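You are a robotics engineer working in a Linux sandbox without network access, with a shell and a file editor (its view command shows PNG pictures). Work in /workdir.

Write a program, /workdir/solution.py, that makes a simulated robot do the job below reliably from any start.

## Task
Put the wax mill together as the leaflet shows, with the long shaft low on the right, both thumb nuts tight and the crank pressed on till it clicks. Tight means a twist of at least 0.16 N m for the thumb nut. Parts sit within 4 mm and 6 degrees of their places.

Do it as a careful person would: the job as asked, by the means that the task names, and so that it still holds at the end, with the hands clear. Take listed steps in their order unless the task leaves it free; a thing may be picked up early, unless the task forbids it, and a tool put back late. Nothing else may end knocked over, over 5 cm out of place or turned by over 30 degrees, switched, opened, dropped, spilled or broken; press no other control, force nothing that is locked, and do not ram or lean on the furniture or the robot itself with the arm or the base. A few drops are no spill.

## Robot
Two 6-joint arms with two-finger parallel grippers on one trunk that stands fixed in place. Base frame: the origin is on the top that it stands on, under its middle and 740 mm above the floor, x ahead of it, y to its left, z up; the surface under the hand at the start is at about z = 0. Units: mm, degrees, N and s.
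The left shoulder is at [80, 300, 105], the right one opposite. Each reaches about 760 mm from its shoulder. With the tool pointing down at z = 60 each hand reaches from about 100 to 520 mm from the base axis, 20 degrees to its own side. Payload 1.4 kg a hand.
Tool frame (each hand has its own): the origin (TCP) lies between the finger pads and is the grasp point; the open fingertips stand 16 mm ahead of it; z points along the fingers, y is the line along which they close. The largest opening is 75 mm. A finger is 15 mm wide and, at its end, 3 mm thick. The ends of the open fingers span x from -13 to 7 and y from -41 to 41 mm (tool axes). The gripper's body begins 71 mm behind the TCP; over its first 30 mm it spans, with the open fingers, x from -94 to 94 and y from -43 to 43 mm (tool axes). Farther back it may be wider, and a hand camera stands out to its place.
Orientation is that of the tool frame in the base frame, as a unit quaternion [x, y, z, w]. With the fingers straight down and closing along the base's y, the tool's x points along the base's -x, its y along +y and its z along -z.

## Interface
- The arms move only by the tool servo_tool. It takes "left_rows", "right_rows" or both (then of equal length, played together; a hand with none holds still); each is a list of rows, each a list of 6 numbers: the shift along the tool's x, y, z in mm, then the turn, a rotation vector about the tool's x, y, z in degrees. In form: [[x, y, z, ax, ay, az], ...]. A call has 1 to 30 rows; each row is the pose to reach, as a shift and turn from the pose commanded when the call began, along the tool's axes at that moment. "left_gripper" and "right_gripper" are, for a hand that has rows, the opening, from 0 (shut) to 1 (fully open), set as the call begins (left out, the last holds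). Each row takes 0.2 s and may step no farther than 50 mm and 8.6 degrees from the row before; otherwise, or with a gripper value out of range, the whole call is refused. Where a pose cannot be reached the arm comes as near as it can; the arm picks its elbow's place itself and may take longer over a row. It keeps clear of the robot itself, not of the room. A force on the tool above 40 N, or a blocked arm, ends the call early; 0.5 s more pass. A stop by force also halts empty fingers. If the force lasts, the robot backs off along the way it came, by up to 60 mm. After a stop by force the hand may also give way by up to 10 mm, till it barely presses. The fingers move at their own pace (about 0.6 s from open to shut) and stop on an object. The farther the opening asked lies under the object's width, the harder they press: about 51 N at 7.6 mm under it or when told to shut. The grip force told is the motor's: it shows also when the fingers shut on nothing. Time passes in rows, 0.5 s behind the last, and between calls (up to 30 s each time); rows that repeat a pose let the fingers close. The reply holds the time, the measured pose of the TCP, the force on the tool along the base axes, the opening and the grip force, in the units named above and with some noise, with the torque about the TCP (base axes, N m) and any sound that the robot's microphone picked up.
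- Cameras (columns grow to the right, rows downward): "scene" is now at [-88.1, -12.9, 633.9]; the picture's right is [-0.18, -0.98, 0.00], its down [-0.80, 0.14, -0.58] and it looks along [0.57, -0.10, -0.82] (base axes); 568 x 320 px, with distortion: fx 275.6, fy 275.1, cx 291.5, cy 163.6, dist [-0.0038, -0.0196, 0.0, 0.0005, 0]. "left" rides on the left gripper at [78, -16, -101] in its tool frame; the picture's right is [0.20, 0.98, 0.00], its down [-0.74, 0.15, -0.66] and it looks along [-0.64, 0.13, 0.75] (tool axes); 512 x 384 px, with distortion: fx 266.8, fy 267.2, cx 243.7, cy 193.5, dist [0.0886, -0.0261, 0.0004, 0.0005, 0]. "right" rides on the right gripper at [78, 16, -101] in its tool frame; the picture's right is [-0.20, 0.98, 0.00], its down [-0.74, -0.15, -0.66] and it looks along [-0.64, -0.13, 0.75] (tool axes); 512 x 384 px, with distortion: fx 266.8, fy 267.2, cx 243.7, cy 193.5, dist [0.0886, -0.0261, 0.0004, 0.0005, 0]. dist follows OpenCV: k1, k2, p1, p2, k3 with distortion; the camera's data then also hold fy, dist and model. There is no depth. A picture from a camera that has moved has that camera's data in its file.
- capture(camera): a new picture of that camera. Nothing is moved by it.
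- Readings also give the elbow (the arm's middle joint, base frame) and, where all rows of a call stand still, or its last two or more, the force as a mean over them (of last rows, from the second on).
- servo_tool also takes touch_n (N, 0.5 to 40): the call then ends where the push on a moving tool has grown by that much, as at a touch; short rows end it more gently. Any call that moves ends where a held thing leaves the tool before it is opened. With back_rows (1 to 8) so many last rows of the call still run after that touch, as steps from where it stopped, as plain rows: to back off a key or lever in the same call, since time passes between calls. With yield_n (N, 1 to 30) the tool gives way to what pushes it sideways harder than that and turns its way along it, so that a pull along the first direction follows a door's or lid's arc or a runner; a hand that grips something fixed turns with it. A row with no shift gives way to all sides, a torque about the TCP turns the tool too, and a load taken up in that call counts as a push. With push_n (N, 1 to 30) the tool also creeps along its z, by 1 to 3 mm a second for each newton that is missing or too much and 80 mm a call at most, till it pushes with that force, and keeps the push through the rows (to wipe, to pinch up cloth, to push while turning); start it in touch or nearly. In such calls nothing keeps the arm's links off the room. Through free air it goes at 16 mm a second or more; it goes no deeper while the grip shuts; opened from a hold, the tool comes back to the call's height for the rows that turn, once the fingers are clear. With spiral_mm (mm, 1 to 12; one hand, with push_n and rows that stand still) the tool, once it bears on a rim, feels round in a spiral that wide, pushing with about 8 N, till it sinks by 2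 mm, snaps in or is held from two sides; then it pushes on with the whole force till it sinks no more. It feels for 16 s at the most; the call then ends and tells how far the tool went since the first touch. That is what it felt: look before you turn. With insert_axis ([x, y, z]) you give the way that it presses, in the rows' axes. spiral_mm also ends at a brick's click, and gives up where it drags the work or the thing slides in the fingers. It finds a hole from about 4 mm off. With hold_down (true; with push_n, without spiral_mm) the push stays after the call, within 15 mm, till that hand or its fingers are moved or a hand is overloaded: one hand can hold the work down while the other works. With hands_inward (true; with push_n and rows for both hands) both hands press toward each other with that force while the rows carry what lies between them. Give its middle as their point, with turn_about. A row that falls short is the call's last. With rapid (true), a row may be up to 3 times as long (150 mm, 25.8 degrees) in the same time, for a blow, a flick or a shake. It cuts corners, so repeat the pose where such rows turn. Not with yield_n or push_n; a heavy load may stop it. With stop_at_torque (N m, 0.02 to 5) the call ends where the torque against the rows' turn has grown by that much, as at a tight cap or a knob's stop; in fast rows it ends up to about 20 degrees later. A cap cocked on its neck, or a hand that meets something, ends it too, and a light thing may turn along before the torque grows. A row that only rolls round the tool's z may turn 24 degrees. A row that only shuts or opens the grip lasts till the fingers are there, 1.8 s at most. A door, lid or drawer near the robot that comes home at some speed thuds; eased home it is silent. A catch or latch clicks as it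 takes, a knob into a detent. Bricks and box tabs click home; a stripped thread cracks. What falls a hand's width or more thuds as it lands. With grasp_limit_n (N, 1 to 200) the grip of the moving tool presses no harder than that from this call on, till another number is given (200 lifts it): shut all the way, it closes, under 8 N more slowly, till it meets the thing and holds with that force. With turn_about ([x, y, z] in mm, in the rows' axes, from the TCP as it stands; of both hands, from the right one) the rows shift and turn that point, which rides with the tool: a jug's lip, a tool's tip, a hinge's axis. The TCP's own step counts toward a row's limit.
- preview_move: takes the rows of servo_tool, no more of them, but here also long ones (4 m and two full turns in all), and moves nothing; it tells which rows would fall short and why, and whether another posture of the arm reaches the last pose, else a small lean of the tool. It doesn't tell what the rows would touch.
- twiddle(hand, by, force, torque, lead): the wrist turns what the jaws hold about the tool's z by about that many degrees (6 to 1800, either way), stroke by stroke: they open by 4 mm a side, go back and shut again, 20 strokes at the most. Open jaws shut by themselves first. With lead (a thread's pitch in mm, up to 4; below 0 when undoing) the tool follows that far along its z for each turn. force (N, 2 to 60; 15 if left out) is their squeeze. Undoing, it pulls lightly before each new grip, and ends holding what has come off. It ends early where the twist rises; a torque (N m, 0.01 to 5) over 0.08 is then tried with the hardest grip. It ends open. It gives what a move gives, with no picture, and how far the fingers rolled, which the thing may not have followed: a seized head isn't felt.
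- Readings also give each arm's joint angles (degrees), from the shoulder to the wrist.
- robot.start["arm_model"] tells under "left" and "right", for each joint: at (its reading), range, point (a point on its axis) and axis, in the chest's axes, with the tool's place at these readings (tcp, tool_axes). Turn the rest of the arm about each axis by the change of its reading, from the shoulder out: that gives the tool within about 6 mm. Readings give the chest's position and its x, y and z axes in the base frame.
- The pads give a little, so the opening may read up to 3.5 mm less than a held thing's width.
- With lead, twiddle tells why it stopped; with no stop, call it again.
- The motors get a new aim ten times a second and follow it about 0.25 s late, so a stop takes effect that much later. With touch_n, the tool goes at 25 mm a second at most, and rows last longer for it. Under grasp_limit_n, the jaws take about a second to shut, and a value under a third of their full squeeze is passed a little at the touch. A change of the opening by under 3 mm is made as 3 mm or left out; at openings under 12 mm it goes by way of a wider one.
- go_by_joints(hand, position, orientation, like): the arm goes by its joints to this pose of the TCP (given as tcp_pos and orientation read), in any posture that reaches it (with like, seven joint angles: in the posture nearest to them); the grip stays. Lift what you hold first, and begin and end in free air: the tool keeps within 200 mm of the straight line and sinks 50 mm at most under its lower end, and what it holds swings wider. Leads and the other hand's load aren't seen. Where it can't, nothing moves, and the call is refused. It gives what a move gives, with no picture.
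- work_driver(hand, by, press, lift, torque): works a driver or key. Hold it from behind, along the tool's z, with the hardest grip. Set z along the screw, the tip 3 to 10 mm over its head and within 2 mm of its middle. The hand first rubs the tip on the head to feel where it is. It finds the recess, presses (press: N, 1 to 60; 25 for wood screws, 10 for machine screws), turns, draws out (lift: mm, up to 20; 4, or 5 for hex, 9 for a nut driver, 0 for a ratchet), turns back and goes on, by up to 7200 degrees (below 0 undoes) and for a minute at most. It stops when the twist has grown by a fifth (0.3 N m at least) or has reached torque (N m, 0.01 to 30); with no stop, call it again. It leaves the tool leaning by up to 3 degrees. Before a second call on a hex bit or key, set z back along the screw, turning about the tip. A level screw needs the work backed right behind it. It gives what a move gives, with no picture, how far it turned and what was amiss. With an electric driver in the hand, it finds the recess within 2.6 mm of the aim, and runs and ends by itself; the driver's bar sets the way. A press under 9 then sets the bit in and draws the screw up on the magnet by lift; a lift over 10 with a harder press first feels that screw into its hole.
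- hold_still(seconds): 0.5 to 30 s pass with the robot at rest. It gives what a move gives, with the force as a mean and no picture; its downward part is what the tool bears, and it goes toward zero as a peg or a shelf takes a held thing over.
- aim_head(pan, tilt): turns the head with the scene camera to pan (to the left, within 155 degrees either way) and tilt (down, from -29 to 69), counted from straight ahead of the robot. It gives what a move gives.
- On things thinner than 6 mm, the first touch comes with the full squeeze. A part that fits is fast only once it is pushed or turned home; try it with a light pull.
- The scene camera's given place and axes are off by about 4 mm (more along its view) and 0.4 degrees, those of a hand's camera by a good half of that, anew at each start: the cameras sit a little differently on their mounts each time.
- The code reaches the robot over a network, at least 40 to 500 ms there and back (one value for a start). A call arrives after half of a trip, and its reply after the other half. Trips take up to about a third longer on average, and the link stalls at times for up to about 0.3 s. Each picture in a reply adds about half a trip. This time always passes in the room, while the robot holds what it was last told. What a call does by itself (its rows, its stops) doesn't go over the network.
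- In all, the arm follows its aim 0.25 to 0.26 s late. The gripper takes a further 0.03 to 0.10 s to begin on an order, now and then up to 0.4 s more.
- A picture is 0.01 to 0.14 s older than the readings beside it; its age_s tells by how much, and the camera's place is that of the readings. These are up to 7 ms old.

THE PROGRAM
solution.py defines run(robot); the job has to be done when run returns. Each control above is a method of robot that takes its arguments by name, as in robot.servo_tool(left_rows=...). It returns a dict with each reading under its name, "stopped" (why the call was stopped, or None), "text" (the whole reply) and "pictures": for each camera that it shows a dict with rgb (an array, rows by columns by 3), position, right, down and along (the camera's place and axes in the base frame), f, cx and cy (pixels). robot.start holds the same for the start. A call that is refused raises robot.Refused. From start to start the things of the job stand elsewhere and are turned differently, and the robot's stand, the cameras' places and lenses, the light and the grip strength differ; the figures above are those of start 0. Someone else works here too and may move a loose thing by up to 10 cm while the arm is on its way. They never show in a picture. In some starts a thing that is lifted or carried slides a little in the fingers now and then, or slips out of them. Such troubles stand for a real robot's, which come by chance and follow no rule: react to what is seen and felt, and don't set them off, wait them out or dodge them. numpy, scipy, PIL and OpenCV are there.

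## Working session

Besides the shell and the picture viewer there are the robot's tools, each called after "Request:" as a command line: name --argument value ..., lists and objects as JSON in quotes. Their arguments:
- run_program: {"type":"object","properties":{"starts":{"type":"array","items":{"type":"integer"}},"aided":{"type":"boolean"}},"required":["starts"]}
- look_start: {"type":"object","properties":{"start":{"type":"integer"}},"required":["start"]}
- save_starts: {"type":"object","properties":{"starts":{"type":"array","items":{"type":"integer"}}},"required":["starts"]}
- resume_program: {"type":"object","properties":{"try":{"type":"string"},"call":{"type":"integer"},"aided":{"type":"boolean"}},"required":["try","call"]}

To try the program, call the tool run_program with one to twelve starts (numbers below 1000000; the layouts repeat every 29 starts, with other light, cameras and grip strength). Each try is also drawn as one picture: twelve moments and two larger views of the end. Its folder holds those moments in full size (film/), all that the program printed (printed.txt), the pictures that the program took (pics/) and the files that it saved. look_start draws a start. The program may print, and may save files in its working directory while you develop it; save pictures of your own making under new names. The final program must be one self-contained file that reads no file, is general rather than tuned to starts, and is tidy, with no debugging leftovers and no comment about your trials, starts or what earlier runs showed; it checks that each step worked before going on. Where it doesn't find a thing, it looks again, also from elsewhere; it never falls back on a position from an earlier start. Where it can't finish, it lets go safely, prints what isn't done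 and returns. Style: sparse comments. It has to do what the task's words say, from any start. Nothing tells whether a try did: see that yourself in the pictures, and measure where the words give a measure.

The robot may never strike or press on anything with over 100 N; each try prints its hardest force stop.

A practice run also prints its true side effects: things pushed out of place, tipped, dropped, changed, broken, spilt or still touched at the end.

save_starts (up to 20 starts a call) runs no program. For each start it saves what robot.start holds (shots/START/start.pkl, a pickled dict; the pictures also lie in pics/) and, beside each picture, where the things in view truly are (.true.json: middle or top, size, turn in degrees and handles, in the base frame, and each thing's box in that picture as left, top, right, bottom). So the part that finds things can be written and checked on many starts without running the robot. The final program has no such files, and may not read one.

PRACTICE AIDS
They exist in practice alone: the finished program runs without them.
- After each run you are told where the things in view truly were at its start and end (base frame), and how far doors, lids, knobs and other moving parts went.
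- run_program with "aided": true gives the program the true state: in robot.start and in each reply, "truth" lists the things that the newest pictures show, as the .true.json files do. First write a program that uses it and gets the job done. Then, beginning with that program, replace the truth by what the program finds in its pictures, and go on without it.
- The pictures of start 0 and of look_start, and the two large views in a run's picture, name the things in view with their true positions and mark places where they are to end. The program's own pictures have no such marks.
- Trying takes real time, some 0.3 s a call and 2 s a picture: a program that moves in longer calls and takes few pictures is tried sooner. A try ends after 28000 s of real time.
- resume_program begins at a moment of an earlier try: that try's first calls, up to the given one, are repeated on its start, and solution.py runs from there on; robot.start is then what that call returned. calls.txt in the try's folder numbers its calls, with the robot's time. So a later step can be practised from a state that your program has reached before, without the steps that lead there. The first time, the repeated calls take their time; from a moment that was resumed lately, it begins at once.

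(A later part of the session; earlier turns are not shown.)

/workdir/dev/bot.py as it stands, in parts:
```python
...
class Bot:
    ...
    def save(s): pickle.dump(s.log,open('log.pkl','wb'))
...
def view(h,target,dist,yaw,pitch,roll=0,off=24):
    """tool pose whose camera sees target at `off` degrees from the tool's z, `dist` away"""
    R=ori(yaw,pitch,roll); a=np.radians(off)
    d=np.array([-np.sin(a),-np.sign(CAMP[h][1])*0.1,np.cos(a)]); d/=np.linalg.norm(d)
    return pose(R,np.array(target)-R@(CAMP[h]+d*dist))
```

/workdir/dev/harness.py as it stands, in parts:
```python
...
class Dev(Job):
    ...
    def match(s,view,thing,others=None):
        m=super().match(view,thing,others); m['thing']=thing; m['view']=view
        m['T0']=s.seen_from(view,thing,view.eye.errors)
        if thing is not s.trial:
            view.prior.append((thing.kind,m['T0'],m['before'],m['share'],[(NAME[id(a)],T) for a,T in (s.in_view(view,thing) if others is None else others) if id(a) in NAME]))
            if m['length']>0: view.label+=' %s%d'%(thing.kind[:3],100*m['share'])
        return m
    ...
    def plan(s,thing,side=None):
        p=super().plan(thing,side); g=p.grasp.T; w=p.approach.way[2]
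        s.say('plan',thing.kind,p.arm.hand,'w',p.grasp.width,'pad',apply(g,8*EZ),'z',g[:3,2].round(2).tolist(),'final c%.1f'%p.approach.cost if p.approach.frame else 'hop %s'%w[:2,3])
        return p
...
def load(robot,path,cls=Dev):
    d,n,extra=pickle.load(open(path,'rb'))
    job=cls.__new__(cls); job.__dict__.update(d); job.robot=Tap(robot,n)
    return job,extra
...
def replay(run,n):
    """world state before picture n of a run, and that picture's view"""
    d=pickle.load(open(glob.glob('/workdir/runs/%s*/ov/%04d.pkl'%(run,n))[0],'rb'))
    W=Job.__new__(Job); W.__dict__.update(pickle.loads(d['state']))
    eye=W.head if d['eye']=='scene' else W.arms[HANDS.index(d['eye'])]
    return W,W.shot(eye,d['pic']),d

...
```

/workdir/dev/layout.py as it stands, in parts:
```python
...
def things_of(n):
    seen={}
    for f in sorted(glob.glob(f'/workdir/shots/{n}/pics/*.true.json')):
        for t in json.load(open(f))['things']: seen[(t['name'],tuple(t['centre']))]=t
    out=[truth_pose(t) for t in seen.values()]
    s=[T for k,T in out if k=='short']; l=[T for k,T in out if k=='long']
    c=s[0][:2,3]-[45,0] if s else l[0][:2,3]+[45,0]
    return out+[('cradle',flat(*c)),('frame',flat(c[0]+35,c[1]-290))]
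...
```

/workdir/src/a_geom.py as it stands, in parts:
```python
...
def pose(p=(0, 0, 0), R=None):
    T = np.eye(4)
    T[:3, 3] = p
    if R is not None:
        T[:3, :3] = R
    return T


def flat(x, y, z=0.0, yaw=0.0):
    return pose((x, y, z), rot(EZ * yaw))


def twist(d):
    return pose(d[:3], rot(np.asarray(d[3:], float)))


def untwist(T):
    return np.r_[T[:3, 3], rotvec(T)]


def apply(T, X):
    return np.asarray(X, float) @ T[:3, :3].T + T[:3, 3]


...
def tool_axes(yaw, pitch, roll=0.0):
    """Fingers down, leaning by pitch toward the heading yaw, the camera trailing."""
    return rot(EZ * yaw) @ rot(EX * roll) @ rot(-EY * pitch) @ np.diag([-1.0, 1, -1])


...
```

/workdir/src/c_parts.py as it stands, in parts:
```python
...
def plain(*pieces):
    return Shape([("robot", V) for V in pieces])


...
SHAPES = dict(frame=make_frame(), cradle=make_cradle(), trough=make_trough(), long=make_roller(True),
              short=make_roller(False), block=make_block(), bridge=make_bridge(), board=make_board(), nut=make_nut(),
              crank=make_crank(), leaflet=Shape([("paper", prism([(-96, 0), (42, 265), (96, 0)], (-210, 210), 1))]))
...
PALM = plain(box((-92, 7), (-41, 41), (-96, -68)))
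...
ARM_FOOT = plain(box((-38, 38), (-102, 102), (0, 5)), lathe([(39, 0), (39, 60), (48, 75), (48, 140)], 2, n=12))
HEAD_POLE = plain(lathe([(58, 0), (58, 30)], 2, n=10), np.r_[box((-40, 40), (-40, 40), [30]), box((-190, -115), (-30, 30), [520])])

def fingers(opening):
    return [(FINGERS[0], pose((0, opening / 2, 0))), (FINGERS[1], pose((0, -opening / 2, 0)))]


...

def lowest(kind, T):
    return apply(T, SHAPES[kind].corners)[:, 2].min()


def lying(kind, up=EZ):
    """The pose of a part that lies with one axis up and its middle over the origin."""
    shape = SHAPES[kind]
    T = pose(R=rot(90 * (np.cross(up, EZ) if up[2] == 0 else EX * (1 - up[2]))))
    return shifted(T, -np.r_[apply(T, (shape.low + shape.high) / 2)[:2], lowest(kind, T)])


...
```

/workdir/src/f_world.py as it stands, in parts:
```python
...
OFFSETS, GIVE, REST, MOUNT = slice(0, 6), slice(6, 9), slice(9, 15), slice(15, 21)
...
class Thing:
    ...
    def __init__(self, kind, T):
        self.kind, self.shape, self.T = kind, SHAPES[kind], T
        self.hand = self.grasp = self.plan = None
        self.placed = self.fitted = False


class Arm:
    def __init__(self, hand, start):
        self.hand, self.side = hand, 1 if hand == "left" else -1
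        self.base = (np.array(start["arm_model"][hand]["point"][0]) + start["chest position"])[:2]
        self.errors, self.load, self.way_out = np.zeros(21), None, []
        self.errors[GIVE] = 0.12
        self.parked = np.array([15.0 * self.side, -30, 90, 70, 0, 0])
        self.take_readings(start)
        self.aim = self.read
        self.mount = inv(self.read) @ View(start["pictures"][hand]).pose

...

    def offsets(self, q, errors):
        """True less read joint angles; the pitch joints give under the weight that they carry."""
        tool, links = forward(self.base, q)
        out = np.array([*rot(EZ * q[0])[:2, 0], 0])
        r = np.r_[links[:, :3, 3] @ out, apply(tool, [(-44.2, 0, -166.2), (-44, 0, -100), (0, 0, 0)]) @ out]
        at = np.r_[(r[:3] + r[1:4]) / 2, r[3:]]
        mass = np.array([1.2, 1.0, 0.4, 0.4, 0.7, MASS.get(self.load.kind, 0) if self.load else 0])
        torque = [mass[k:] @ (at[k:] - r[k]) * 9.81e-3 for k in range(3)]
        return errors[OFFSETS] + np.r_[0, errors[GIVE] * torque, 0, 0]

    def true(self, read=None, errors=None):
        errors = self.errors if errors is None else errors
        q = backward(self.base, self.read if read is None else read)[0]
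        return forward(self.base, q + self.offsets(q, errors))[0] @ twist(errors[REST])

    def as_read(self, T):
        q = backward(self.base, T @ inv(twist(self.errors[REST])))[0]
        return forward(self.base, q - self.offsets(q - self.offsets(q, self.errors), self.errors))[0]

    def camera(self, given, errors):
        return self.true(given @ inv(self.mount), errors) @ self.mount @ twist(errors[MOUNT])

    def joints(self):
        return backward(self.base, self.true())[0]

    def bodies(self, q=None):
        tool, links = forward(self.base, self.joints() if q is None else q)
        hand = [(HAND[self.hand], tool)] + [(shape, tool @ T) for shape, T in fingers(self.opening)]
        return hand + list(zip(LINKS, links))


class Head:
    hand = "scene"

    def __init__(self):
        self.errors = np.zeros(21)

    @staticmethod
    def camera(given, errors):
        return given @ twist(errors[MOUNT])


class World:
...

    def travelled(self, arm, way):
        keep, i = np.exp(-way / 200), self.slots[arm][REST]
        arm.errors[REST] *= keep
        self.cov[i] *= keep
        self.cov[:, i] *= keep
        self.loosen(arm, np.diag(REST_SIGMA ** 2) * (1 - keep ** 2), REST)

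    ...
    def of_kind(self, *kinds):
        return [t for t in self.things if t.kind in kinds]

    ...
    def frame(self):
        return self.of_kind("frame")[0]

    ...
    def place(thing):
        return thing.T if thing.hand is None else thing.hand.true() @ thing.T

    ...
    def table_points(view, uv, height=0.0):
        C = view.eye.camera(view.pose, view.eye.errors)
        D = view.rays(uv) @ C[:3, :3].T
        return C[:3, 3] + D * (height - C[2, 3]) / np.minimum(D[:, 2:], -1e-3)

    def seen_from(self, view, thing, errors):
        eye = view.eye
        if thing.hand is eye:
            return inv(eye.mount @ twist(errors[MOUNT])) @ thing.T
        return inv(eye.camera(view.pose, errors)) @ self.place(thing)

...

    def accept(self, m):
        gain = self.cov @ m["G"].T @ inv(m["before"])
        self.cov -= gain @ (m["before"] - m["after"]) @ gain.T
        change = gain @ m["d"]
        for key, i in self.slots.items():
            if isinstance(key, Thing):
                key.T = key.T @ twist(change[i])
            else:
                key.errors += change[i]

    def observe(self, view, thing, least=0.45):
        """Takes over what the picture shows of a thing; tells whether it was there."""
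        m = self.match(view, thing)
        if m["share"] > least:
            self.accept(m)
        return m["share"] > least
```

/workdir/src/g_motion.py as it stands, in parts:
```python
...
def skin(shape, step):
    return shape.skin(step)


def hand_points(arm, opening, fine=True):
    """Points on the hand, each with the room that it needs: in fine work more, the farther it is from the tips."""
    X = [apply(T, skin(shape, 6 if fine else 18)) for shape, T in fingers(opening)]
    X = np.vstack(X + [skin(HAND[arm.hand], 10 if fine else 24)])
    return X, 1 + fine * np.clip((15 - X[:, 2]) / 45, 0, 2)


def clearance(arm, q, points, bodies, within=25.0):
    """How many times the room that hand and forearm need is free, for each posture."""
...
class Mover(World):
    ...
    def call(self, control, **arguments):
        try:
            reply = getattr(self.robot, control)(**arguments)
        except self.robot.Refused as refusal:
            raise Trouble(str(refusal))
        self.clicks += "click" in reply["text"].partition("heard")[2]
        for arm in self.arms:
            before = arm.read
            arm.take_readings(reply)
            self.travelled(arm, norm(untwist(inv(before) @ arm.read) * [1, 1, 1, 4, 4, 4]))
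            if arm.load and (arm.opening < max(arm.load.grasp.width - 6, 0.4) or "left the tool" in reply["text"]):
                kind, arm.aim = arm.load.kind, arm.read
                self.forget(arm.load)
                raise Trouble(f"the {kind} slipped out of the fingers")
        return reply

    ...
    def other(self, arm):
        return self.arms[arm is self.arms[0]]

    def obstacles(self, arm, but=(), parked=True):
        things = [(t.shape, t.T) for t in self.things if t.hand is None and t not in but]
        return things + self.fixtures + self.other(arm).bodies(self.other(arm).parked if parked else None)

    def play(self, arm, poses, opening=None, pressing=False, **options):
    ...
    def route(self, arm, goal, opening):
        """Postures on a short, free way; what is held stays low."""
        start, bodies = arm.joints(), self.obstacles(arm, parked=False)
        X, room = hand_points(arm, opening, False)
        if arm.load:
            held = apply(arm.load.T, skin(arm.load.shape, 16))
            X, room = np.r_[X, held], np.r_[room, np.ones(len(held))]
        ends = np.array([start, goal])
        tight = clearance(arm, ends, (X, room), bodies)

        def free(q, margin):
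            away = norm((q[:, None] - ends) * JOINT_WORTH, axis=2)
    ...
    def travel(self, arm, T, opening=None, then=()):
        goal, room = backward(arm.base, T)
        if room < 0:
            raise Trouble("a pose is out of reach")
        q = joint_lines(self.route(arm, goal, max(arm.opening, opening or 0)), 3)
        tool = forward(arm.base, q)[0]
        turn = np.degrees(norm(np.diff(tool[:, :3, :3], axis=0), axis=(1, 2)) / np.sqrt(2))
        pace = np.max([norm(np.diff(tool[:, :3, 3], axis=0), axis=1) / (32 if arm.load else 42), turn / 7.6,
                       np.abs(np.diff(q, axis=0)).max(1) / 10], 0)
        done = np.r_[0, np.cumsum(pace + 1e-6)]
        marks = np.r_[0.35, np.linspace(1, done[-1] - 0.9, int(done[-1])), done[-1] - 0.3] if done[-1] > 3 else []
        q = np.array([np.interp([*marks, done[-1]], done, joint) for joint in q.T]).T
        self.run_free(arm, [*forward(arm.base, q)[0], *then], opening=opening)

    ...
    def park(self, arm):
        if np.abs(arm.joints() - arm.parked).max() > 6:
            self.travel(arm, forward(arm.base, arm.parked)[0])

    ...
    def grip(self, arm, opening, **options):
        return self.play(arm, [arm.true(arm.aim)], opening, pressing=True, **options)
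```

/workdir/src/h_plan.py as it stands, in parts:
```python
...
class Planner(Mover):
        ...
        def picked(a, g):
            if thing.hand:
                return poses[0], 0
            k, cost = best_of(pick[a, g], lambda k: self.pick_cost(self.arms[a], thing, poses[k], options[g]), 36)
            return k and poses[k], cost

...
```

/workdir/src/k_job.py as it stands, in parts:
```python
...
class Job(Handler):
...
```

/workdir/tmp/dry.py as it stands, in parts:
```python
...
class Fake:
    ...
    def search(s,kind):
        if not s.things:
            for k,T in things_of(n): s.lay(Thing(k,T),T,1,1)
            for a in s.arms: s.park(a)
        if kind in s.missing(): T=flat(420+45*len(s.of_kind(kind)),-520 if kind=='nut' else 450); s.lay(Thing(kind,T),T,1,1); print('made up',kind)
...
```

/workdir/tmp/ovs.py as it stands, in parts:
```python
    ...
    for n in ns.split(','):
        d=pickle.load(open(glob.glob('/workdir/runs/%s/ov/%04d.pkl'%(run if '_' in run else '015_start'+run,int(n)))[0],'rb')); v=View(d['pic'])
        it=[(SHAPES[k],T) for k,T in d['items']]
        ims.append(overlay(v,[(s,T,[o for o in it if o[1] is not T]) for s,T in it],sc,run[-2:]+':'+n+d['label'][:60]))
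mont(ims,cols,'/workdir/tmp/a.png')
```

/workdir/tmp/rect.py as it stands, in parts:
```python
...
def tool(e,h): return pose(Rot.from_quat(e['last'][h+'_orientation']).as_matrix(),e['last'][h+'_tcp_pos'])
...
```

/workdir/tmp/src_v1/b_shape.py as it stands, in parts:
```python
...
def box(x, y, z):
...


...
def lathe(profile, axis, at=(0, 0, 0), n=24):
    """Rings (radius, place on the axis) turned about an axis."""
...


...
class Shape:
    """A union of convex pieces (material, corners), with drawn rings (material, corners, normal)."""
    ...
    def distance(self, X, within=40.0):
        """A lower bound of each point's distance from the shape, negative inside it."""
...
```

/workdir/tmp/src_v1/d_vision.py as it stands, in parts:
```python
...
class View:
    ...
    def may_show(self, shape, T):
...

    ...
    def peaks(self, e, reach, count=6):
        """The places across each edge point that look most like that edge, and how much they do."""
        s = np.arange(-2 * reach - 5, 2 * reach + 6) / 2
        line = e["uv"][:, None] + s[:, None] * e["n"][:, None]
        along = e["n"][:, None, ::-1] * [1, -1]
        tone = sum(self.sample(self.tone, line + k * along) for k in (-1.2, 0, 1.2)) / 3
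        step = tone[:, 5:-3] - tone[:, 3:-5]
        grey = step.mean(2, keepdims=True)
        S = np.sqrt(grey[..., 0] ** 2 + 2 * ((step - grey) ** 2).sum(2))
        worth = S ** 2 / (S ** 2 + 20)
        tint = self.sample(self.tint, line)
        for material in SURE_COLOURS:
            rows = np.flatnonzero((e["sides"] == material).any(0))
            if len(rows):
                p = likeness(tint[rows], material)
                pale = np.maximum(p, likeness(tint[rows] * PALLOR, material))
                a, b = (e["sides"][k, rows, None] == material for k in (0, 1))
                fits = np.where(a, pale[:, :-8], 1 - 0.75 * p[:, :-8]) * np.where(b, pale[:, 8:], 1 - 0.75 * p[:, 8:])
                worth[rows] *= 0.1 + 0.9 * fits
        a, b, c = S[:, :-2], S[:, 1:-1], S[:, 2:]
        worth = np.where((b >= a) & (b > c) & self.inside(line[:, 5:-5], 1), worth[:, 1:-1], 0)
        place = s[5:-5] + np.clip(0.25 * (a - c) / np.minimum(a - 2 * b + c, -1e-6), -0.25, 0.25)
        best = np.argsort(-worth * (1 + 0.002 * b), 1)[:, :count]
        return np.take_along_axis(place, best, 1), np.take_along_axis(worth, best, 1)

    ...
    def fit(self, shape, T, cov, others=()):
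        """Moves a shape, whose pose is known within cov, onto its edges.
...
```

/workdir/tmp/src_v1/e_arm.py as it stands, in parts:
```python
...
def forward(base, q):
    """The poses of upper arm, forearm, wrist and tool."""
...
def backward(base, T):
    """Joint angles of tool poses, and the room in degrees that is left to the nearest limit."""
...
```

```bash
cd /workdir; cat > tmp/t.py <<'E'
import re,glob,numpy as np
for r in sorted(glob.glob('runs/01[25]_start*')):
    L=open(r+'/log.txt').read().split('\n'); calls={int(l.split()[0]):l for l in open(r+'/calls.log') if l[0].isdigit()}
    out=[];n=0
    for a,b in zip(L,L[1:]):
        m=re.match(r'\s+(\d+) ([lr]) (\w+) sh([\d.]+) len(\d+) d\[(.*?)\]',a)
        if m and 'held' in b:
            k=int(m[1]); d=np.array(m[6].split(),float); prev=calls.get(k-1,'')
            rows=re.search(r'rows=(\d+)',prev); 
            if rows and int(rows[1])>=8 and 'touch' not in prev:
                n+=1
                if np.abs(d[:3]).max()>1.8 or np.abs(d[3:]).max()>2.5: out.append('   %d %s sh%s d%s err%s'%(k,m[3],m[4],d.round(0).astype(int).tolist(),b.split('err')[-1] if 'err' in b else ''))
    print(r[5:],n,'carries'); print('\n'.join(out[:7])) if out else 0
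E
./py tmp/t.py | cut -c1-110
```

```text
012_start0 12 carries
   43 frame sh0.71 d[0, 1, 3, -1, 0, 0] err [-0.3 -0.2 -0.4]
   165 frame sh0.74 d[2, 1, 0, 0, 0, 0] err [ 2.5 -0.5 -1.4]
   190 frame sh0.69 d[1, 4, 0, 0, 0, 0] err [ 4.6 -1.4 -3.4]
012_start10 6 carries
   61 frame sh0.71 d[-2, -1, 0, 0, 0, 0] err [-1.7 -0.6 -2.3]
   75 frame sh0.49 d[-2, 0, -2, 0, 0, 0] err [-1.6 -0.8 -1.4]
012_start11 15 carries
   74 frame sh0.69 d[4, -3, -2, -1, 0, -1] err [-1.1 -0.5 -1.2]
   86 frame sh0.69 d[1, -2, 0, 0, 0, 0] err [-0.3  1.4 -3.1]
   101 frame sh0.74 d[2, 1, -1, 0, 0, 0] err [ 1.8 -0.  -1.1]
   126 frame sh0.67 d[0, 2, 2, 0, 0, 0] err [ 0.5  2.4 -2.2]
   142 frame sh0.78 d[3, 2, -1, 0, 0, 0] err [ 2.8  0.3 -3. ]
   163 frame sh0.68 d[-1, 2, 2, 0, 0, 0] err [ 0.8  2.1 -2.1]
   200 frame sh0.70 d[2, 1, 0, 0, 0, 0] err [ 0.1 -0.1 -1.5]
012_start18 7 carries
   83 frame sh0.65 d[0, 2, 0, 0, 0, 0] err [ 1.7 -0.5 -2.5]
   123 frame sh0.74 d[2, 1, 1, 0, 0, 0] err [ 2.  -0.2 -2.4]
012_start2 5 carries
   63 frame sh0.72 d[-2, -1, 1, 0, 0, 0] err [-2.  -1.1 -2.8]
   91 frame sh0.72 d[0, 2, -1, 0, 0, 0] err [ 0.8 -0.8 -2.2]
012_start5 6 carries
   31 frame sh0.71 d[-3, 0, 1, -1, 0, 0] err [-0.6 -1.6 -0.9]
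   46 frame sh0.79 d[-1, 1, -4, 0, 0, 0] err [ 0.5 -0.1 -2.4]
   70 frame sh0.80 d[0, 2, -2, 0, 0, 0] err [ 2.  -0.4 -2.1]
015_start0 16 carries
   206 nut sh0.63 d[0, 0, -2, 0, 0, 0] err [ 0.2 -2.3  0.3]
015_start10 3 carries
015_start11 9 carries
   188 bridge sh0.62 d[0, 0, -3, 0, 0, 0] err [ 1.6 -0.5 -0.8]
015_start13 4 carries
015_start14 6 carries
015_start16 4 carries
015_start18 10 carries
   44 trough sh0.38 d[2, 0, -12, 5, 0, -2] err [-3.   2.5  7.9]
   98 frame sh0.67 d[-1, 2, 0, 0, 0, 0] err [ 2.2 -0.3 -0.3]
   165 block sh0.81 d[0, 0, -2, 0, 0, 0] err [0.8 0.4 1.5]
015_start2 15 carries
   137 block sh0.72 d[13, 2, -4, -1, 0, -6] err [12.9  1.4 -4.4]
   181 block sh0.66 d[1, 0, -2, -1, -4, 0] err [ 10.3 -12.6  -2.8]
   422 nut sh0.78 d[2, 0, 0, 0, -1, 0] err [ 3.3 -0.3 -0.6]
015_start3 12 carries
   53 long sh0.69 d[0, -2, -5, 0, 0, 0] err [0.1 0.6 1.5]
015_start4 2 carries
   28 trough sh0.72 d[0, -2, 1, -4, 0, 0] err [-0.2  2.7  1.4]
   60 frame sh0.72 d[1, -2, -2, 0, 0, 0] err [ 0.3 -1.3  0.1]
015_start5 1 carries
015_start7 17 carries
   309 bridge sh0.57 d[1, -2, -1, 0, 0, 0] err
   311 nut sh0.63 d[0, 0, -4, 0, 0, 0] err [-2.6 -1.  -0.5]
   409 nut sh0.37 d[4, -1, 4, -1, -7, -1] err [ -4.4 -26.   -1.3]
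   412 nut sh0.43 d[-3, -1, -4, -1, 6, -1] err [22.1  2.2 -8.6]
   421 nut sh0.44 d[1, 0, 4, 1, -6, 0] err [ -4.2 -24.2  -1.4]
   424 nut sh0.50 d[-24, -2, 4, 1, 2, -2] err [-0.2  1.4 -0.1]
```

```bash
cd /workdir; grep -h "out of reach" runs/015_start{0,11,18}/calls.log | cut -c1-520 | awk 'NR==1||NR==2||NR==10'; grep -h "plan nut" runs/015_start18/log.txt | head -3; cat > tmp/t.py <<'E'
from harness import *
for run,n in (('015_start18',213),('015_start11',422)):
    W,v,d=replay(run,n); a=W.arms[0]
    t=min([t for t in W.of_kind('nut') if not t.fitted],key=lambda t:norm(t.T[:3,3]-a.true()[:3,3]))
    p=W.plan(t,1); T=p.picked@p.grasp.T
    print(p.arm.hand,backward(a.base,T),backward(a.base,a.as_read(T)),a.errors[:9],T[:3,3])
    print([round(float(s.distance(apply(inv(B)@T,hand_points(a,54)[0]),100.).min()),0) for s,B in W.fixtures+W.arms[1].bodies()])
E
./py tmp/t.py; cat dev/fake.py | head -70; cat tmp/dry.py | head -60
```

```text
420 801.8 servo_tool left_rows=4 | [158.5, 177.2, 25.2] F[0.8, 0.3, -2.1] M[0.0, 0.02, -0.01] o38.2 g0 left hand out of reach, approached as far as the arm can: row 1 (row 1: the arm would meet the robot's body; short by 9.0 mm and 0.0 degrees)
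423 853.1 servo_tool left_rows=4 | [122.6, -178.7, 51.7] F[-0.4, 1.4, 0.3] M[0.02, -0.03, 0.02] o54.3 g0 left hand out of reach, approached as far as the arm can: row 3 (row 3: the arm would meet the robot's body; short by 14.0 mm and 0.0 degrees)
214 278.9 servo_tool left_rows=4 | [75.3, -173.1, 40.0] F[0.3, 2.1, 0.3] M[0.01, -0.03, -0.03] o54.4 g0 left hand out of reach, approached as far as the arm can: row 4 (row 4: the arm would meet the robot's body; short by 11.0 mm and 0.0 degrees)
[210 268s] plan nut left w 30 pad [ 0.   0.  14.5] z [0.71, 0.0, -0.71] final c0.0
[215 280s] plan nut left w 30 pad [ 0.   0.  14.5] z [0.71, 0.0, -0.71] final c0.0
[222 290s] plan nut left w 30 pad [ 0.   0.  14.5] z [0.71, 0.0, -0.71] final c0.0
left (array([-84.4,  22.4, 111.5,   2.1,  10.9,  11.2]), np.float64(61.554961026857754)) (array([-85.6,  22.1, 111.1,   0.9,   8.7,  10. ]), np.float64(60.36402187416661)) [ 1.2  0.4 -0.3  1.1  2.3  1.1 -0.   0.1  0.2] [  82.7 -173.4   20.2]
[100.0, 9.0, 22.0, 100.0, 100.0, 100.0, 63.0, 100.0, 100.0]
left (array([-80.9,  46.5,  62.4,  53.4,   9.6,  27.6]), np.float64(28.638490220085956)) (array([-81.6,  46.3,  61.7,  52.1,   8.7,  26.6]), np.float64(27.91510783377573)) [ 0.7 -0.5  0.1  1.2  0.9  1.   0.1  0.1  0.4] [ 131.3 -193.8   22. ]
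[100.0, 6.0, 100.0, 94.0, 100.0, 100.0, 16.0, 100.0, 100.0]
import sys,pickle; sys.path.insert(0,'/workdir/dev')
from kin import *
class Fake:
    class Refused(Exception): pass
    def __init__(s,n):
        s.start=pickle.load(open(f'/workdir/shots/{n}/start.pkl','rb')); s.st=dict(s.start)
        s.arm={h:Arm(s.start,h) for h in('left','right')}
        s.T={h:pose(Rot.from_quat(s.st[h+'_orientation']).as_matrix(),s.st[h+'_tcp_pos']) for h in s.arm}
    def servo_tool(s,**k):
        s.st=dict(s.st)
        for h in s.arm:
            if h+'_rows' in k:
                r=np.array(k[h+'_rows'][-1]); s.T[h]=s.T[h]@pose(rotv(np.radians(r[3:])),r[:3])
                q,m=s.arm[h].ik(s.T[h]); s.st[h+'_joint angles']=list(np.insert(q,2,0).round(1)); s.st[h+'_tcp_pos']=s.T[h][:3,3]; s.st[h+'_orientation']=Rot.from_matrix(s.T[h][:3,:3]).as_quat()
        return s.st
    def capture(s,camera): return s.st
    def __getattr__(s,n): return lambda **k:s.st
if __name__=='__main__':
    import os; sys.path.insert(0,'/workdir'); os.chdir('/workdir/tmp'); import solution; solution.run(Fake(int(sys.argv[1])))
from layout import *
import os; os.makedirs('/workdir/tmp/dry',exist_ok=True); os.chdir('/workdir/tmp/dry')
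from harness import *
import harness
class Fake:
    class Refused(Exception): pass
    def __init__(s,n):
        s.start=pickle.load(open(f'/workdir/shots/{n}/start.pkl','rb')); s.st=dict(s.start,stopped=None,text=''); s.w=0; s.strokes=0; s.truth=None
        s.T={h:pose(s.st[h+'_tcp_pos'],Rotation.from_quat(s.st[h+'_orientation']).as_matrix()) for h in HANDS}
    def servo_tool(s,**k):
        s.st=dict(s.st,stopped=None,text=''); s.st['time_s']+=.8
        for h in HANDS:
            if h+'_rows' in k:
                R=[np.eye(4)]+[twist(np.array(r)) for r in k[h+'_rows']]
                for a,b in zip(R,R[1:]):
                    d=untwist(inv(a)@b); assert norm(d[:3])<=50 and norm(d[3:])<=8.6
                s.T[h]=s.T[h]@R[-1]; s.st['time_s']+=.2*len(k[h+'_rows'])
                s.st[h+'_tcp_pos']=s.T[h][:3,3]; s.st[h+'_orientation']=Rotation.from_matrix(s.T[h][:3,:3]).as_quat()
            if h+'_gripper' in k: s.st[h+'_opening']=k[h+'_gripper']*75 or s.w
        if 'stop_at_torque' in k:
            s.strokes+=1
            if s.strokes%3==0: s.st['stopped']='torque'; s.st['text']='stopped torque'
        return s.st
    def __getattr__(s,n): return lambda **k:s.st
def dry(base):
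  class Dry(base):
    verbose=False
    def shot(s,e,p): return None
    def match(s,*a): return dict(share=0)
    def checkpoint(s,*a,**k): pass
    def scan(s,v): pass
    def observe(s,*a): return True
    def track(s,v,t,*a):
        if t.placed and not t.hand: t.T=s.frame.T@seat(t.kind,s.side)
        return True
    def confirm(s,*a): pass
    def caught(s,t): return True
    def close_on(s,arm,thing,turn,grasp): s.robot.robot.w=grasp.width; return super().close_on(arm,thing,turn,grasp)
    def poke(s,*a):
        s.robot.robot.w=0; r=super().poke(*a); s.clicks+=1; return r
    def search(s,kind):
        if not s.things:
            for k,T in things_of(n): s.lay(Thing(k,T),T,1,1)
            for a in s.arms: s.park(a)
        if kind in s.missing(): T=flat(420+45*len(s.of_kind(kind)),-520 if kind=='nut' else 450); s.lay(Thing(kind,T),T,1,1); print('made up',kind)
  return Dry
if __name__=='__main__':
  for n in eval(sys.argv[1]):
    if os.path.exists('log.txt'): os.remove('log.txt')
    t0=time.time(); print('start',n); main(Fake(n),cls=dry(Dev)); print('%.0f s'%(time.time()-t0))
```

```bash
cd /workdir; cat > tmp/t.py <<'E'
from harness import *
import re
def dist(V,X):
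    from scipy.spatial import cKDTree
    P=Shape([('a',V)]).skin(3); d,i=cKDTree(P).query(X); return d.min().round(0),X[d.argmin()].round(0)
for run,n in (('015_start18',213),('015_start11',422),('015_start0',419)):
    while not glob.glob('/workdir/runs/%s/ov/%04d.pkl'%(run,n)): n-=1
    W,v,d=replay(run,n); a=W.arms[0]
    l=[l for l in open('/workdir/runs/%s/calls.log'%run) if 'out of reach' in l][0]
    p=np.array(eval(re.search(r'\| (\[.*?\])',l)[1])); T=pose(p,a.read[:3,:3]); o=float(re.search(r' o([\d.]+)',l)[1])
    X=apply(T,hand_points(a,o)[0]); b=min(W.arms,key=lambda b:norm(b.base-p[:2]))
    print(run,n,'z',T[:3,2].round(2),'x',T[:3,0].round(2),[ (lambda r:(r[0],apply(inv(T),r[1]).round(0)))(dist(V+[*b.base,0],X)) for _,V in ARM_FOOT.pieces])
E
./py tmp/t.py; cat > tmp/t2.py <<'E'
from layout import *
from harness import *
for n in range(20):
    out=[]
    for k,T in things_of(n):
        if k in('frame','cradle','long','short','leaflet'): continue
        X=apply(T,skin(SHAPES[k],6)); d=min(ARM_FOOT.distance(X-[60,y,0],99.).min() for y in(300,-300)); d2=HEAD_POLE.distance(X,99.).min()
        if min(d,d2)<45: out.append('%s %s d%d'%(k,T[:2,3].round(0),min(d,d2)))
    print(n,out) if out else 0
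E
./py tmp/t2.py; sed -n 1,40p dev/layout.py | head -30
```

```text
015_start18 213 z [-0.1 -0.7 -0.7] x [ 0.1  0.7 -0.7] [(np.float64(25.0), array([ 8., 27., 15.])), (np.float64(64.0), array([-91.,  37., -57.]))]
015_start11 422 z [ 0.1 -0.7 -0.7] x [-0.1  0.7 -0.7] [(np.float64(32.0), array([  7., -27.,  15.])), (np.float64(49.0), array([-93., -51., -58.]))]
015_start0 416 z [ 0.5  0.2 -0.8] x [0.7 0.5 0.6] [(np.float64(24.0), array([-36., -29., -21.])), (np.float64(58.0), array([  7., -43., -68.]))]
3 ['bridge [ 170. -144.] d34']
4 ['nut [ 140. -292.] d24']
6 ['board [ 162. -109.] d25']
8 ['nut [ 156. -445.] d44']
9 ['block [ 134. -179.] d19', 'nut [ 156. -447.] d44']
10 ['board [148.  19.] d27']
11 ['nut [ 135. -197.] d22']
12 ['nut [ -17. -154.] d33']
13 ['block [ 145. -138.] d43']
14 ['block [116.  24.] d44']
16 ['nut [  -7. -446.] d29']
18 ['block [ 135. -463.] d43', 'nut [  84. -178.] d5']
from viz import *
import glob
def things_of(n):
    seen={}
    for f in sorted(glob.glob(f'/workdir/shots/{n}/pics/*.true.json')):
        for t in json.load(open(f))['things']: seen[(t['name'],tuple(t['centre']))]=t
    out=[truth_pose(t) for t in seen.values()]
    s=[T for k,T in out if k=='short']; l=[T for k,T in out if k=='long']
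    c=s[0][:2,3]-[45,0] if s else l[0][:2,3]+[45,0]
    return out+[('cradle',flat(*c)),('frame',flat(c[0]+35,c[1]-290))]
class Still:
    class Refused(Exception): pass
    def __init__(s,n): s.start=pickle.load(open(f'/workdir/shots/{n}/start.pkl','rb'))
```

```bash
cd /workdir; cat > dev/exp3.py <<'E'
from harness import *
def go(robot):
    J=Job(robot); rng=np.random.default_rng(1); out=[]
    for a in J.arms: J.park(a)
    for opening in (54,30):
      for a in J.arms:
        J.grip(a,opening); n=0
        while n<170:
            c=[np.array([60,-300]),np.array([60,300]),np.zeros(2)][rng.choice(3,p=[.6,.15,.25])]
            p=c+rng.uniform(-1,1,2)*([110,150] if c.any() else [130,130])
            T=pose((*p,rng.uniform(10,25)),tool_axes(rng.uniform(-180,180),rng.uniform(-20,45)))
            H=pose(110*EZ)@T
            q,room=backward(a.base,np.array([H,T]))
            if room.min()<8: continue
            cl=clearance(a,q,hand_points(a,opening,False),J.fixtures+J.other(a).bodies(),60)
            if cl[0]<25 or cl[1]>30: continue
            way=list(forward(a.base,np.linspace(backward(a.base,a.read)[0],backward(a.base,pose(60*EZ)@H)[0] if backward(a.base,pose(60*EZ)@H)[1]>2 else q[0],5)[1:])[0])+[H,T]
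            try: r=robot.preview_move(**{a.hand+'_rows':[untwist(inv(a.aim)@W).tolist() for W in way]})
            except robot.Refused as e: print(e); continue
            n+=1; out.append(dict(hand=a.hand,T=T,H=H,opening=opening,text=r['text'],other=J.other(a).joints(),aim=a.aim,read=a.read))
    pickle.dump(out,open('previews.pkl','wb'))
    for o in out[:4]: print(o['text'][:300])
E
cat > solution.py <<'E'
import sys; sys.path[:0]=['/workdir/dev']
from exp3 import go
def run(robot): go(robot)
E
```

```text
(no output)
```

Request:
run_program --starts '[18]'

```text
start 18: the program ran to its end; ended at 85 s after 686 calls; force stops 0; side effects: none; picture: runs/017_start18/film.png
truly, at the start (base frame, mm): copper trough middle [584.0, 216.0, 23.0], turned -150.0 degrees; long shaft roller middle [268.0, 325.0, 30.0], turned 90.0 degrees; short shaft roller middle [358.0, 340.0, 30.0], turned -90.0 degrees; bearing block middle [205.0, 141.0, 15.0], turned -97.0 degrees; bearing block middle [135.0, -463.0, 15.0], turned -117.0 degrees; bridge plate middle [441.0, -202.0, 14.0], turned -94.0 degrees; feed board middle [134.0, 29.0, 6.0], turned 98.0 degrees; thumb nut middle [84.0, -178.0, 9.0], turned -115.0 degrees; thumb nut middle [391.0, -426.0, 9.0], turned 123.0 degrees; mill crank middle [309.0, -233.0, 13.0], turned 3.0 degrees; leaflet middle [624.0, -239.0, 133.0], turned -98.0 degrees
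truly, at the end (base frame, mm): copper trough middle [584.0, 216.0, 23.0], turned -150.0 degrees; long shaft roller middle [268.0, 325.0, 30.0], turned 90.0 degrees; short shaft roller middle [358.0, 340.0, 30.0], turned -90.0 degrees; bearing block middle [205.0, 141.0, 15.0], turned -97.0 degrees; bearing block middle [135.0, -463.0, 15.0], turned -117.0 degrees; bridge plate middle [441.0, -202.0, 14.0], turned -94.0 degrees; feed board middle [134.0, 29.0, 6.0], turned 98.0 degrees; thumb nut middle [84.0, -178.0, 9.0], turned -115.0 degrees; thumb nut middle [391.0, -426.0, 9.0], turned 123.0 degrees; mill crank middle [309.0, -233.0, 13.0], turned 3.0 degrees; leaflet middle [624.0, -239.0, 133.0], turned -98.0 degrees
every row is in reach
every row is in reach
left hand would fall short: row 6 (row 6: the arm would meet the robot's body; short by 6.0 mm and 0.0 degrees; no clear posture reaches the last pose from here; it does with the tool turned by [-14.0, 4.0, 5.0] degrees about the base axes)
every row is in reach
```

```bash
cd /workdir; cat > tmp/t.py <<'E'
from harness import *
import re,collections
from scipy.spatial import cKDTree
import matplotlib; matplotlib.use('Agg')
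E
cat > tmp/t.py <<'E'
from harness import *
import re,collections
from scipy.spatial import cKDTree
D=pickle.load(open('runs/017_start18/previews.pkl','rb'))
J=Job(type('R',(),dict(start=pickle.load(open('shots/18/start.pkl','rb')))))
tree=lambda V:cKDTree(Shape([('a',V)]).skin(3))
plate,col=(tree(V) for _,V in ARM_FOOT.pieces); pole=cKDTree(HEAD_POLE.skin(4))
rows=[];cnt=collections.Counter()
for o in D:
    t=o['text']; m=re.search(r'short: rows? ([\d, to]+) \(row \d+: (.*?); short by ([\d.]+)',t)
    key='ok' if 'every row' in t else (m[1].strip(),m[2]) if m else t[:60]; cnt[key]+=1
    if key=='ok': s=0
    elif key==('6',"the arm would meet the robot's body"): s=float(m[3])
    else: continue
    a=J.arms[HANDS.index(o['hand'])]; T=pose(s*EZ)@o['T']; X=apply(T,hand_points(a,o['opening'])[0])
    b=min(J.arms,key=lambda b:norm(b.base-T[:2,3])); Y=X-[*b.base,0]
    rows.append((s,o['opening'],b is a,plate.query(Y)[0].min(),col.query(Y)[0].min(),pole.query(X)[0].min(),*(T[:3,3]-[*b.base,0]),o['hand']=='left',*T[:3,:3].ravel()))
print(cnt.most_common(6)); R=np.array(rows,float); np.save('tmp/self.npy',R)
near=np.minimum(R[:,3],R[:,4])<R[:,5]
for name,sel in(('blocked foot',near&(R[:,0]>0)),('ok foot',near&(R[:,0]==0)),('blocked pole',~near&(R[:,0]>0)),('ok pole',~near&(R[:,0]==0))):
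    print(name,sel.sum(),'plate',np.percentile(R[sel,3],[0,10,50,90,100]),'col',np.percentile(R[sel,4],[0,10,50,90,100]),'pole',np.percentile(R[sel,5],[0,10,50,90,100]),'z',np.percentile(R[sel,8],[0,50,100]))
E
./py tmp/t.py
```

```text
[('ok', 485), (('6', "the arm would meet the robot's body"), 149), (('4, 5, 6', 'joint 4 at its end (1 is at the shoulder)'), 23), (('4', 'joint 4 at its end (1 is at the shoulder)'), 14), (('4, 5, 6', "the arm would meet the robot's body"), 3), (('4', "the arm would meet the robot's body"), 2)]
blocked foot 109 plate [ 10.5  25.4  49.6  84.3 110.4] col [ 1.   5.  25.  38.2 52.5] pole [ 23.2  45.4 133.  311.5 345.8] z [ 13.4  59.1 106. ]
ok foot 227 plate [ 9.9 21.  38.3 59.9 82.5] col [  4.6  21.8  44.   68.3 108.7] pole [ 25.2  45.8 133.9 342.3 369. ] z [10.2 17.1 24.9]
blocked pole 40 plate [ 27.3  50.  137.7 163.3 178.5] col [ 31.6  39.5 126.1 185.6 198.6] pole [ 0.6  2.   6.5 16.3 33.3] z [19.2 45.5 81.2]
ok pole 258 plate [ 16.6  51.4  88.6 143.7 172.1] col [ 15.4  61.2 109.5 163.9 211.4] pole [ 0.7  7.1 25.9 46.4 70.6] z [10.1 17.3 25. ]
```

```bash
cd /workdir; cat > tmp/t.py <<'E'
from harness import *
from scipy.optimize import least_squares
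R=np.load('tmp/self.npy'); R=R[np.minimum(R[:,3],R[:,4])<R[:,5]]
J=Job(type('R',(),dict(start=pickle.load(open('shots/18/start.pkl','rb')))))
blocked=R[:,0]>0; Ts=np.array([pose(r[6:9],r[10:].reshape(3,3)) for r in R])
def seg(P,a,b):
    t=np.clip(((P-a)@(b-a))/((b-a)@(b-a)),0,1); return norm(P-a-t[...,None]*(b-a),axis=-1)
def boxd(P,h,z0,z1):
    d=np.maximum(np.abs(P-[0,0,(z0+z1)/2])-[*h,(z1-z0)/2],0); return norm(d,axis=-1)
H=np.array([apply(T,hand_points(J.arms[int(1-r[9])],r[1],False)[0]) for T,r in zip(Ts,R)])
def res(f):
    return lambda p:(lambda d:np.where(blocked,d,np.minimum(d,0)))(f(p))
def line(a,b): return np.array([apply(T,np.linspace(a,b,15)) for T in Ts])
M={'mesh-box':(lambda p:boxd(H,p[:2],-50,p[2]).min(1)-p[3],[38,102,50,10]),
   'mesh-cyl':(lambda p:seg(H,np.array([p[2],0,-50]),np.array([p[2],0,p[0]])).min(1)-p[1],[60,70,0]),
   'mesh-lying':(lambda p:seg(H,np.array([p[3],-p[0],p[1]]),np.array([p[3],p[0],p[1]])).min(1)-p[2],[60,20,60,0]),
   'cap-lying':(lambda p:seg(line([p[3],0,p[4]],[p[5],0,-130]),np.array([0,-p[0],p[1]]),np.array([0,p[0],p[1]])).min(1)-p[2],[60,20,90,0,-10,-40]),
   'cap-box':(lambda p:boxd(line([p[4],0,p[5]],[p[6],0,-130]),p[:2],-50,p[2]).min(1)-p[3],[38,102,50,30,0,-10,-40])}
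for k,(f,p0) in M.items():
    s=least_squares(res(f),p0,loss='soft_l1',f_scale=2,diff_step=1e-2); r=res(f)(s.x)
    print(k,s.x,'blocked',np.percentile(r[blocked],[0,10,50,90,100]),'ok',np.percentile(r[~blocked],[0,3,10]))
E
./py tmp/t.py
```

```text
mesh-box [ 91.6 201.4  92.6   0. ] blocked [-0. -0. -0. -0. -0.] ok [-0. -0. -0.]
mesh-cyl [108.2  72.7  -1.2] blocked [-19.1 -14.3   2.1  17.8  32. ] ok [-16.4  -4.7  -0.3]
mesh-lying [59.5 17.8 66.3 -1. ] blocked [-12.5  -5.2   2.3  51.1  72.6] ok [-19.   -7.6  -1.8]
cap-lying [ 26.3 128.8 110.9  17.  -36.1 -89.5] blocked [-37.5 -15.2   1.3  19.4  38.9] ok [-11.9  -3.7   0. ]
cap-box [ 108.1  194.2   75.2   -0.    75.6    4.8 -138.6] blocked [0. 0. 0. 0. 0.] ok [0. 0. 0.]
```

```bash
cd /workdir; cat > tmp/t.py <<'E'
from harness import *
from scipy.optimize import least_squares
R=np.load('tmp/self.npy'); R=R[np.minimum(R[:,3],R[:,4])<R[:,5]]
J=Job(type('R',(),dict(start=pickle.load(open('shots/18/start.pkl','rb')))))
blocked=R[:,0]>0; Ts=np.array([pose(r[6:9],r[10:].reshape(3,3)) for r in R]); own=R[:,2]>0
H=np.array([apply(T,hand_points(J.arms[int(1-r[9])],r[1],False)[0]) for T,r in zip(Ts,R)])
im=np.full((420,1260,3),255,np.uint8)
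for r,b,o in zip(R,blocked,own):
    sg=1
    for k,sel in enumerate((o,not o)):
        if sel:
            c=(int(210+420*k-r[7]*1.2),int(210-r[6]*1.2)); cv2.circle(im,c,3,(0,0,255) if b else (0,160,0),-1)
            if b: cv2.putText(im,'%d'%r[8],(c[0]+3,c[1]),0,.3,(0,0,0))
for k in (0,1): cv2.rectangle(im,(210+420*k-122,210-46),(210+420*k+122,210+46),(255,0,0))
cv2.imwrite('tmp/a.png',im[:,:840])
def boxd(P,h,z0,z1):
    q=np.abs(P-[0,0,(z0+z1)/2])-[*h,(z1-z0)/2]; return norm(np.maximum(q,0),axis=-1)+np.minimum(q.max(-1),0)
def cyl(P,r,z): 
    q=np.stack([norm(P[...,:2],axis=-1)-r,P[...,2]-z],-1); return norm(np.maximum(q,0),axis=-1)+np.minimum(q.max(-1),0)
def seg(P,a,b):
    t=np.clip(((P-a)@(b-a))/((b-a)@(b-a)),0,1); return norm(P-a-t[...,None]*(b-a),axis=-1)
M={'box+cyl':(lambda p:np.minimum(boxd(H,p[:2],-150,p[2]),cyl(H,p[4],p[5])).min(1)-p[3],[38,102,20,20,45,140]),
   'cap+cyl':(lambda p:np.minimum(seg(H,np.array([0,-p[0],p[1]]),np.array([0,p[0],p[1]]))-p[2],cyl(H,p[3],p[4])).min(1),[60,20,66,70,160])}
for nm,S in(('own',own),('other',~own)):
  for k,(f,p0) in M.items():
    res=lambda p:(lambda d:np.where(blocked,d,np.minimum(d,0)))(f(p))[S]
    s=least_squares(res,p0,loss='soft_l1',f_scale=2,diff_step=1e-2); r=res(s.x)
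    print(nm,k,s.x,'blocked',np.percentile(r[blocked[S]],[0,10,50,90,100]),'ok',np.percentile(r[~blocked[S]],[0,3,10]))
E
./py tmp/t.py
```

```text
own box+cyl [  6.5  75.9  24.   45.4   8.8 138.4] blocked [-12.   -7.1   0.7   6.3  13.2] ok [-9.2 -2.6  0. ]
own cap+cyl [ 69.3  18.4  55.   52.6 168.4] blocked [-11.5  -5.6   0.9   5.3  14. ] ok [-9.8 -2.8  0. ]
other box+cyl [ 16.9  93.3  34.   28.2  38.5 197.1] blocked [-3.5 -2.6  0.1  3.2 10.5] ok [0. 0. 0.]
other cap+cyl [ 90.8  46.9  28.2  68.  184.7] blocked [-2.2 -1.3 -0.1  4.5 10.1] ok [-0.8  0.   0. ]
```

View /workdir/tmp/a.png

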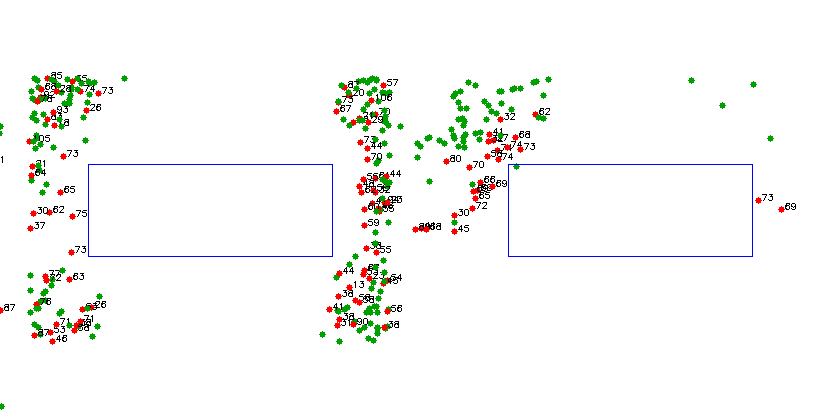

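```bash
cd /workdir; rm -rf tmp/src_v2; cp -r src tmp/src_v2; cat > tmp/ed.py <<'E'
def sub(path,*pairs):
    s=open(path).read()
    for a,b in zip(pairs[::2],pairs[1::2]):
        assert s.count(a)==1,(path,s.count(a),a[:70]); s=s.replace(a,b)
    open(path,'w').write(s)
def span(path,a,b,new):
    s=open(path).read(); assert s.count(a)==1,(path,a); i=s.index(a); j=len(s) if b is None else s.index(b,i+1)
    open(path,'w').write(s[:i]+new+s[j:])
E
cat > tmp/t.py <<'E'
from ed import *
sub('src/c_parts.py',
'''HEAD_POLE = plain(''','''# The room that the robot itself keeps free round an arm's foot.
FOOT_ZONE = plain(np.vstack([lathe([(26, 0), (26, 34), (22.5, 47), (13, 56.5), (1, 60)], 2, at, 12)
                             for at in box((-17, 17), (-93, 93), [0])]), lathe([(60, 0), (60, 180)], 2, n=12))
HEAD_POLE = plain(''',
'''def lowest(kind, T):''','''def middle(kind):
    return (SHAPES[kind].low + SHAPES[kind].high) / 2


def lowest(kind, T):''',
'''    shape = SHAPES[kind]
    T = pose(R=rot(90''','''    T = pose(R=rot(90''',
'''apply(T, (shape.low + shape.high) / 2)[:2], lowest''','''apply(T, middle(kind))[:2], lowest''')
sub('src/d_vision.py',
'''                worth[rows] *= 0.1 + 0.9 * fits
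''','''                fits = np.where(a & b, np.maximum(fits, 0.6 * np.maximum(p[:, :-8], p[:, 8:])), fits)
                worth[rows] *= 0.1 + 0.9 * fits
''')
sub('src/f_world.py',
'''        self.placed = self.fitted = False
''','''        self.placed = self.fitted = False
        self.refits = 0
''',
'''        self.errors, self.load, self.way_out = np.zeros(21), None, []
''','''        self.errors, self.load, self.watching = np.zeros(21), None, False
        self.way_out, self.shunned = [], []
''',
'''    def camera(self, given, errors):
        return self.true(given @ inv(self.mount), errors) @ self.mount @ twist(errors[MOUNT])
''','''    def camera(self, given):
        return self.true(given @ inv(self.mount)) @ self.lens()

    def lens(self):
        return self.mount @ twist(self.errors[MOUNT])
''',
'''    def offsets(self, q, errors):''','''    def offsets(self, q):''',
'''        return errors[OFFSETS] + np.r_[0, errors[GIVE] * torque, 0, 0]

    def true(self, read=None, errors=None):
        errors = self.errors if errors is None else errors
''','''        return self.errors[OFFSETS] + np.r_[0, self.errors[GIVE] * torque, 0, 0]

    def true(self, read=None):
''',
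'''q + self.offsets(q, errors))[0] @ twist(errors[REST])''','''q + self.offsets(q))[0] @ twist(self.errors[REST])''',
'''q - self.offsets(q - self.offsets(q, self.errors), self.errors))[0]''','''q - self.offsets(q - self.offsets(q)))[0]''',
'''    @staticmethod
    def camera(given, errors):
        return given @ twist(errors[MOUNT])
''','''    def camera(self, given):
        return given @ twist(self.errors[MOUNT])
''',
'''    def travelled(self, arm, way):''','''    def state(self):
        return self.cov.copy(), {key: (key.T if isinstance(key, Thing) else key.errors).copy() for key in self.slots}

    def restore(self, state):
        self.cov = state[0].copy()
        for key, value in state[1].items():
            setattr(key, "T" if isinstance(key, Thing) else "errors", value.copy())

    def travelled(self, arm, way):''',
'''        C = view.eye.camera(view.pose, view.eye.errors)
''','''        C = view.eye.camera(view.pose)
''')
span('src/f_world.py','    def seen_from(','    def accept(','''    def seen_from(self, view, thing):
        if thing.hand is view.eye:
            return inv(view.eye.lens()) @ thing.T
        return inv(view.eye.camera(view.pose)) @ self.place(thing)

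    def in_view(self, view, but=None):
        """Everything that may hide something, in the camera's frame."""
        eye, C = view.eye, inv(view.eye.camera(view.pose))
        robot = self.fixtures + [body for arm in self.arms if arm is not eye for body in arm.bodies()]
        bodies = [(t.shape, self.seen_from(view, t)) for t in self.things if t is not but]
        bodies += [(shape, C @ T) for shape, T in robot]
        if eye is not self.head:
            bodies += [(shape, inv(eye.lens()) @ T) for shape, T in fingers(eye.opening) + [(PALM, np.eye(4))]]
        return [(shape, T) for shape, T in bodies if view.may_show(shape, T)]

    def match(self, view, thing, others=None):
        """Fits a thing to a picture without taking the result over."""
        T, G = self.seen_from(view, thing), np.zeros((6, len(self.cov)))
        if not view.may_show(thing.shape, T):
            return dict(share=0.0, length=0.0)
        for source in {view.eye, thing.hand or view.eye}:
            for k, i in enumerate(self.slots[source]):
                if self.cov[i, i] > 0:
                    source.errors[k] += 0.02
                    G[:, i] = untwist(inv(T) @ self.seen_from(view, thing)) * 50
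                    source.errors[k] -= 0.02
        G[:, self.slots[thing]] = np.eye(6)
        before = G @ self.cov @ G.T + np.diag([0.2, 0.2, 0.2, 0.05, 0.05, 0.05]) ** 2
        others = self.in_view(view, thing) if others is None else others
        d, after, share, length = view.fit(thing.shape, T, before, others)
        return dict(G=G, before=before, after=after, d=d, share=share, length=length)

''')
span('src/f_world.py','    def observe(',None,'''    def observe(self, view, thing, least=0.33):
        """Takes over what the picture shows of a thing; the less that is, the better it has to fit."""
        m = self.match(view, thing)
        there = (m["share"] - least) * m["length"] > 30
        if there:
            self.accept(m)
        return there
''')
sub('src/g_motion.py',
'''        self.clicks += "click" in reply["text"].partition("heard")[2]
''','''        self.clicks += any(sound in reply["text"].partition("heard")[2] for sound in ("click", "snap"))
''',
'''        things = [(t.shape, t.T) for t in self.things if t.hand is None and t not in but]
        return things + self.fixtures + self.other(arm).bodies(self.other(arm).parked if parked else None)
''','''        things = [(t.shape, self.place(t)) for t in self.things if t.hand is not arm and t not in but]
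        return things + self.fixtures + self.other(arm).bodies(self.other(arm).parked if parked else None)

    def zones(self, arm, tool):
        """Where the robot, going by its readings, will not let a hand come when it is near a pose."""
        T = tool @ inv(arm.as_read(tool))
        return [(FOOT_ZONE, T @ flat(*a.base)) for a in self.arms if norm(a.base - tool[:2, 3]) < 330]
''',
'''        start, bodies = arm.joints(), self.obstacles(arm, parked=False)
''','''        start, bodies = arm.joints(), self.obstacles(arm, parked=False) + [(FOOT_ZONE, flat(*a.base)) for a in self.arms]
''',
'''        goal, room = backward(arm.base, T)
        if room < 0:''','''        goal, room = backward(arm.base, T)
        arm.watching = False
        if room < 0:''')
E
./py tmp/t.py; sed -i 's/view.eye.camera(view.pose, view.eye.errors)/view.eye.camera(view.pose)/' src/i_find.py; grep -n "errors" src/[g-k]*.py dev/viz.py | head; grep -n NAMED dev/viz.py
```

```text
src/j_hands.py:14:        """Learns the arm's errors from the frame, seen from several sides, and the camera's from the fingers."""
25:NAMED=dict(SHAPES,f0=FINGERS[0],f1=FINGERS[1],palm=PALM,hl=HAND['left'],hr=HAND['right'],l0=LINKS[0],l1=LINKS[1],l2=LINKS[2],foot=ARM_FOOT,pole=HEAD_POLE)
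```

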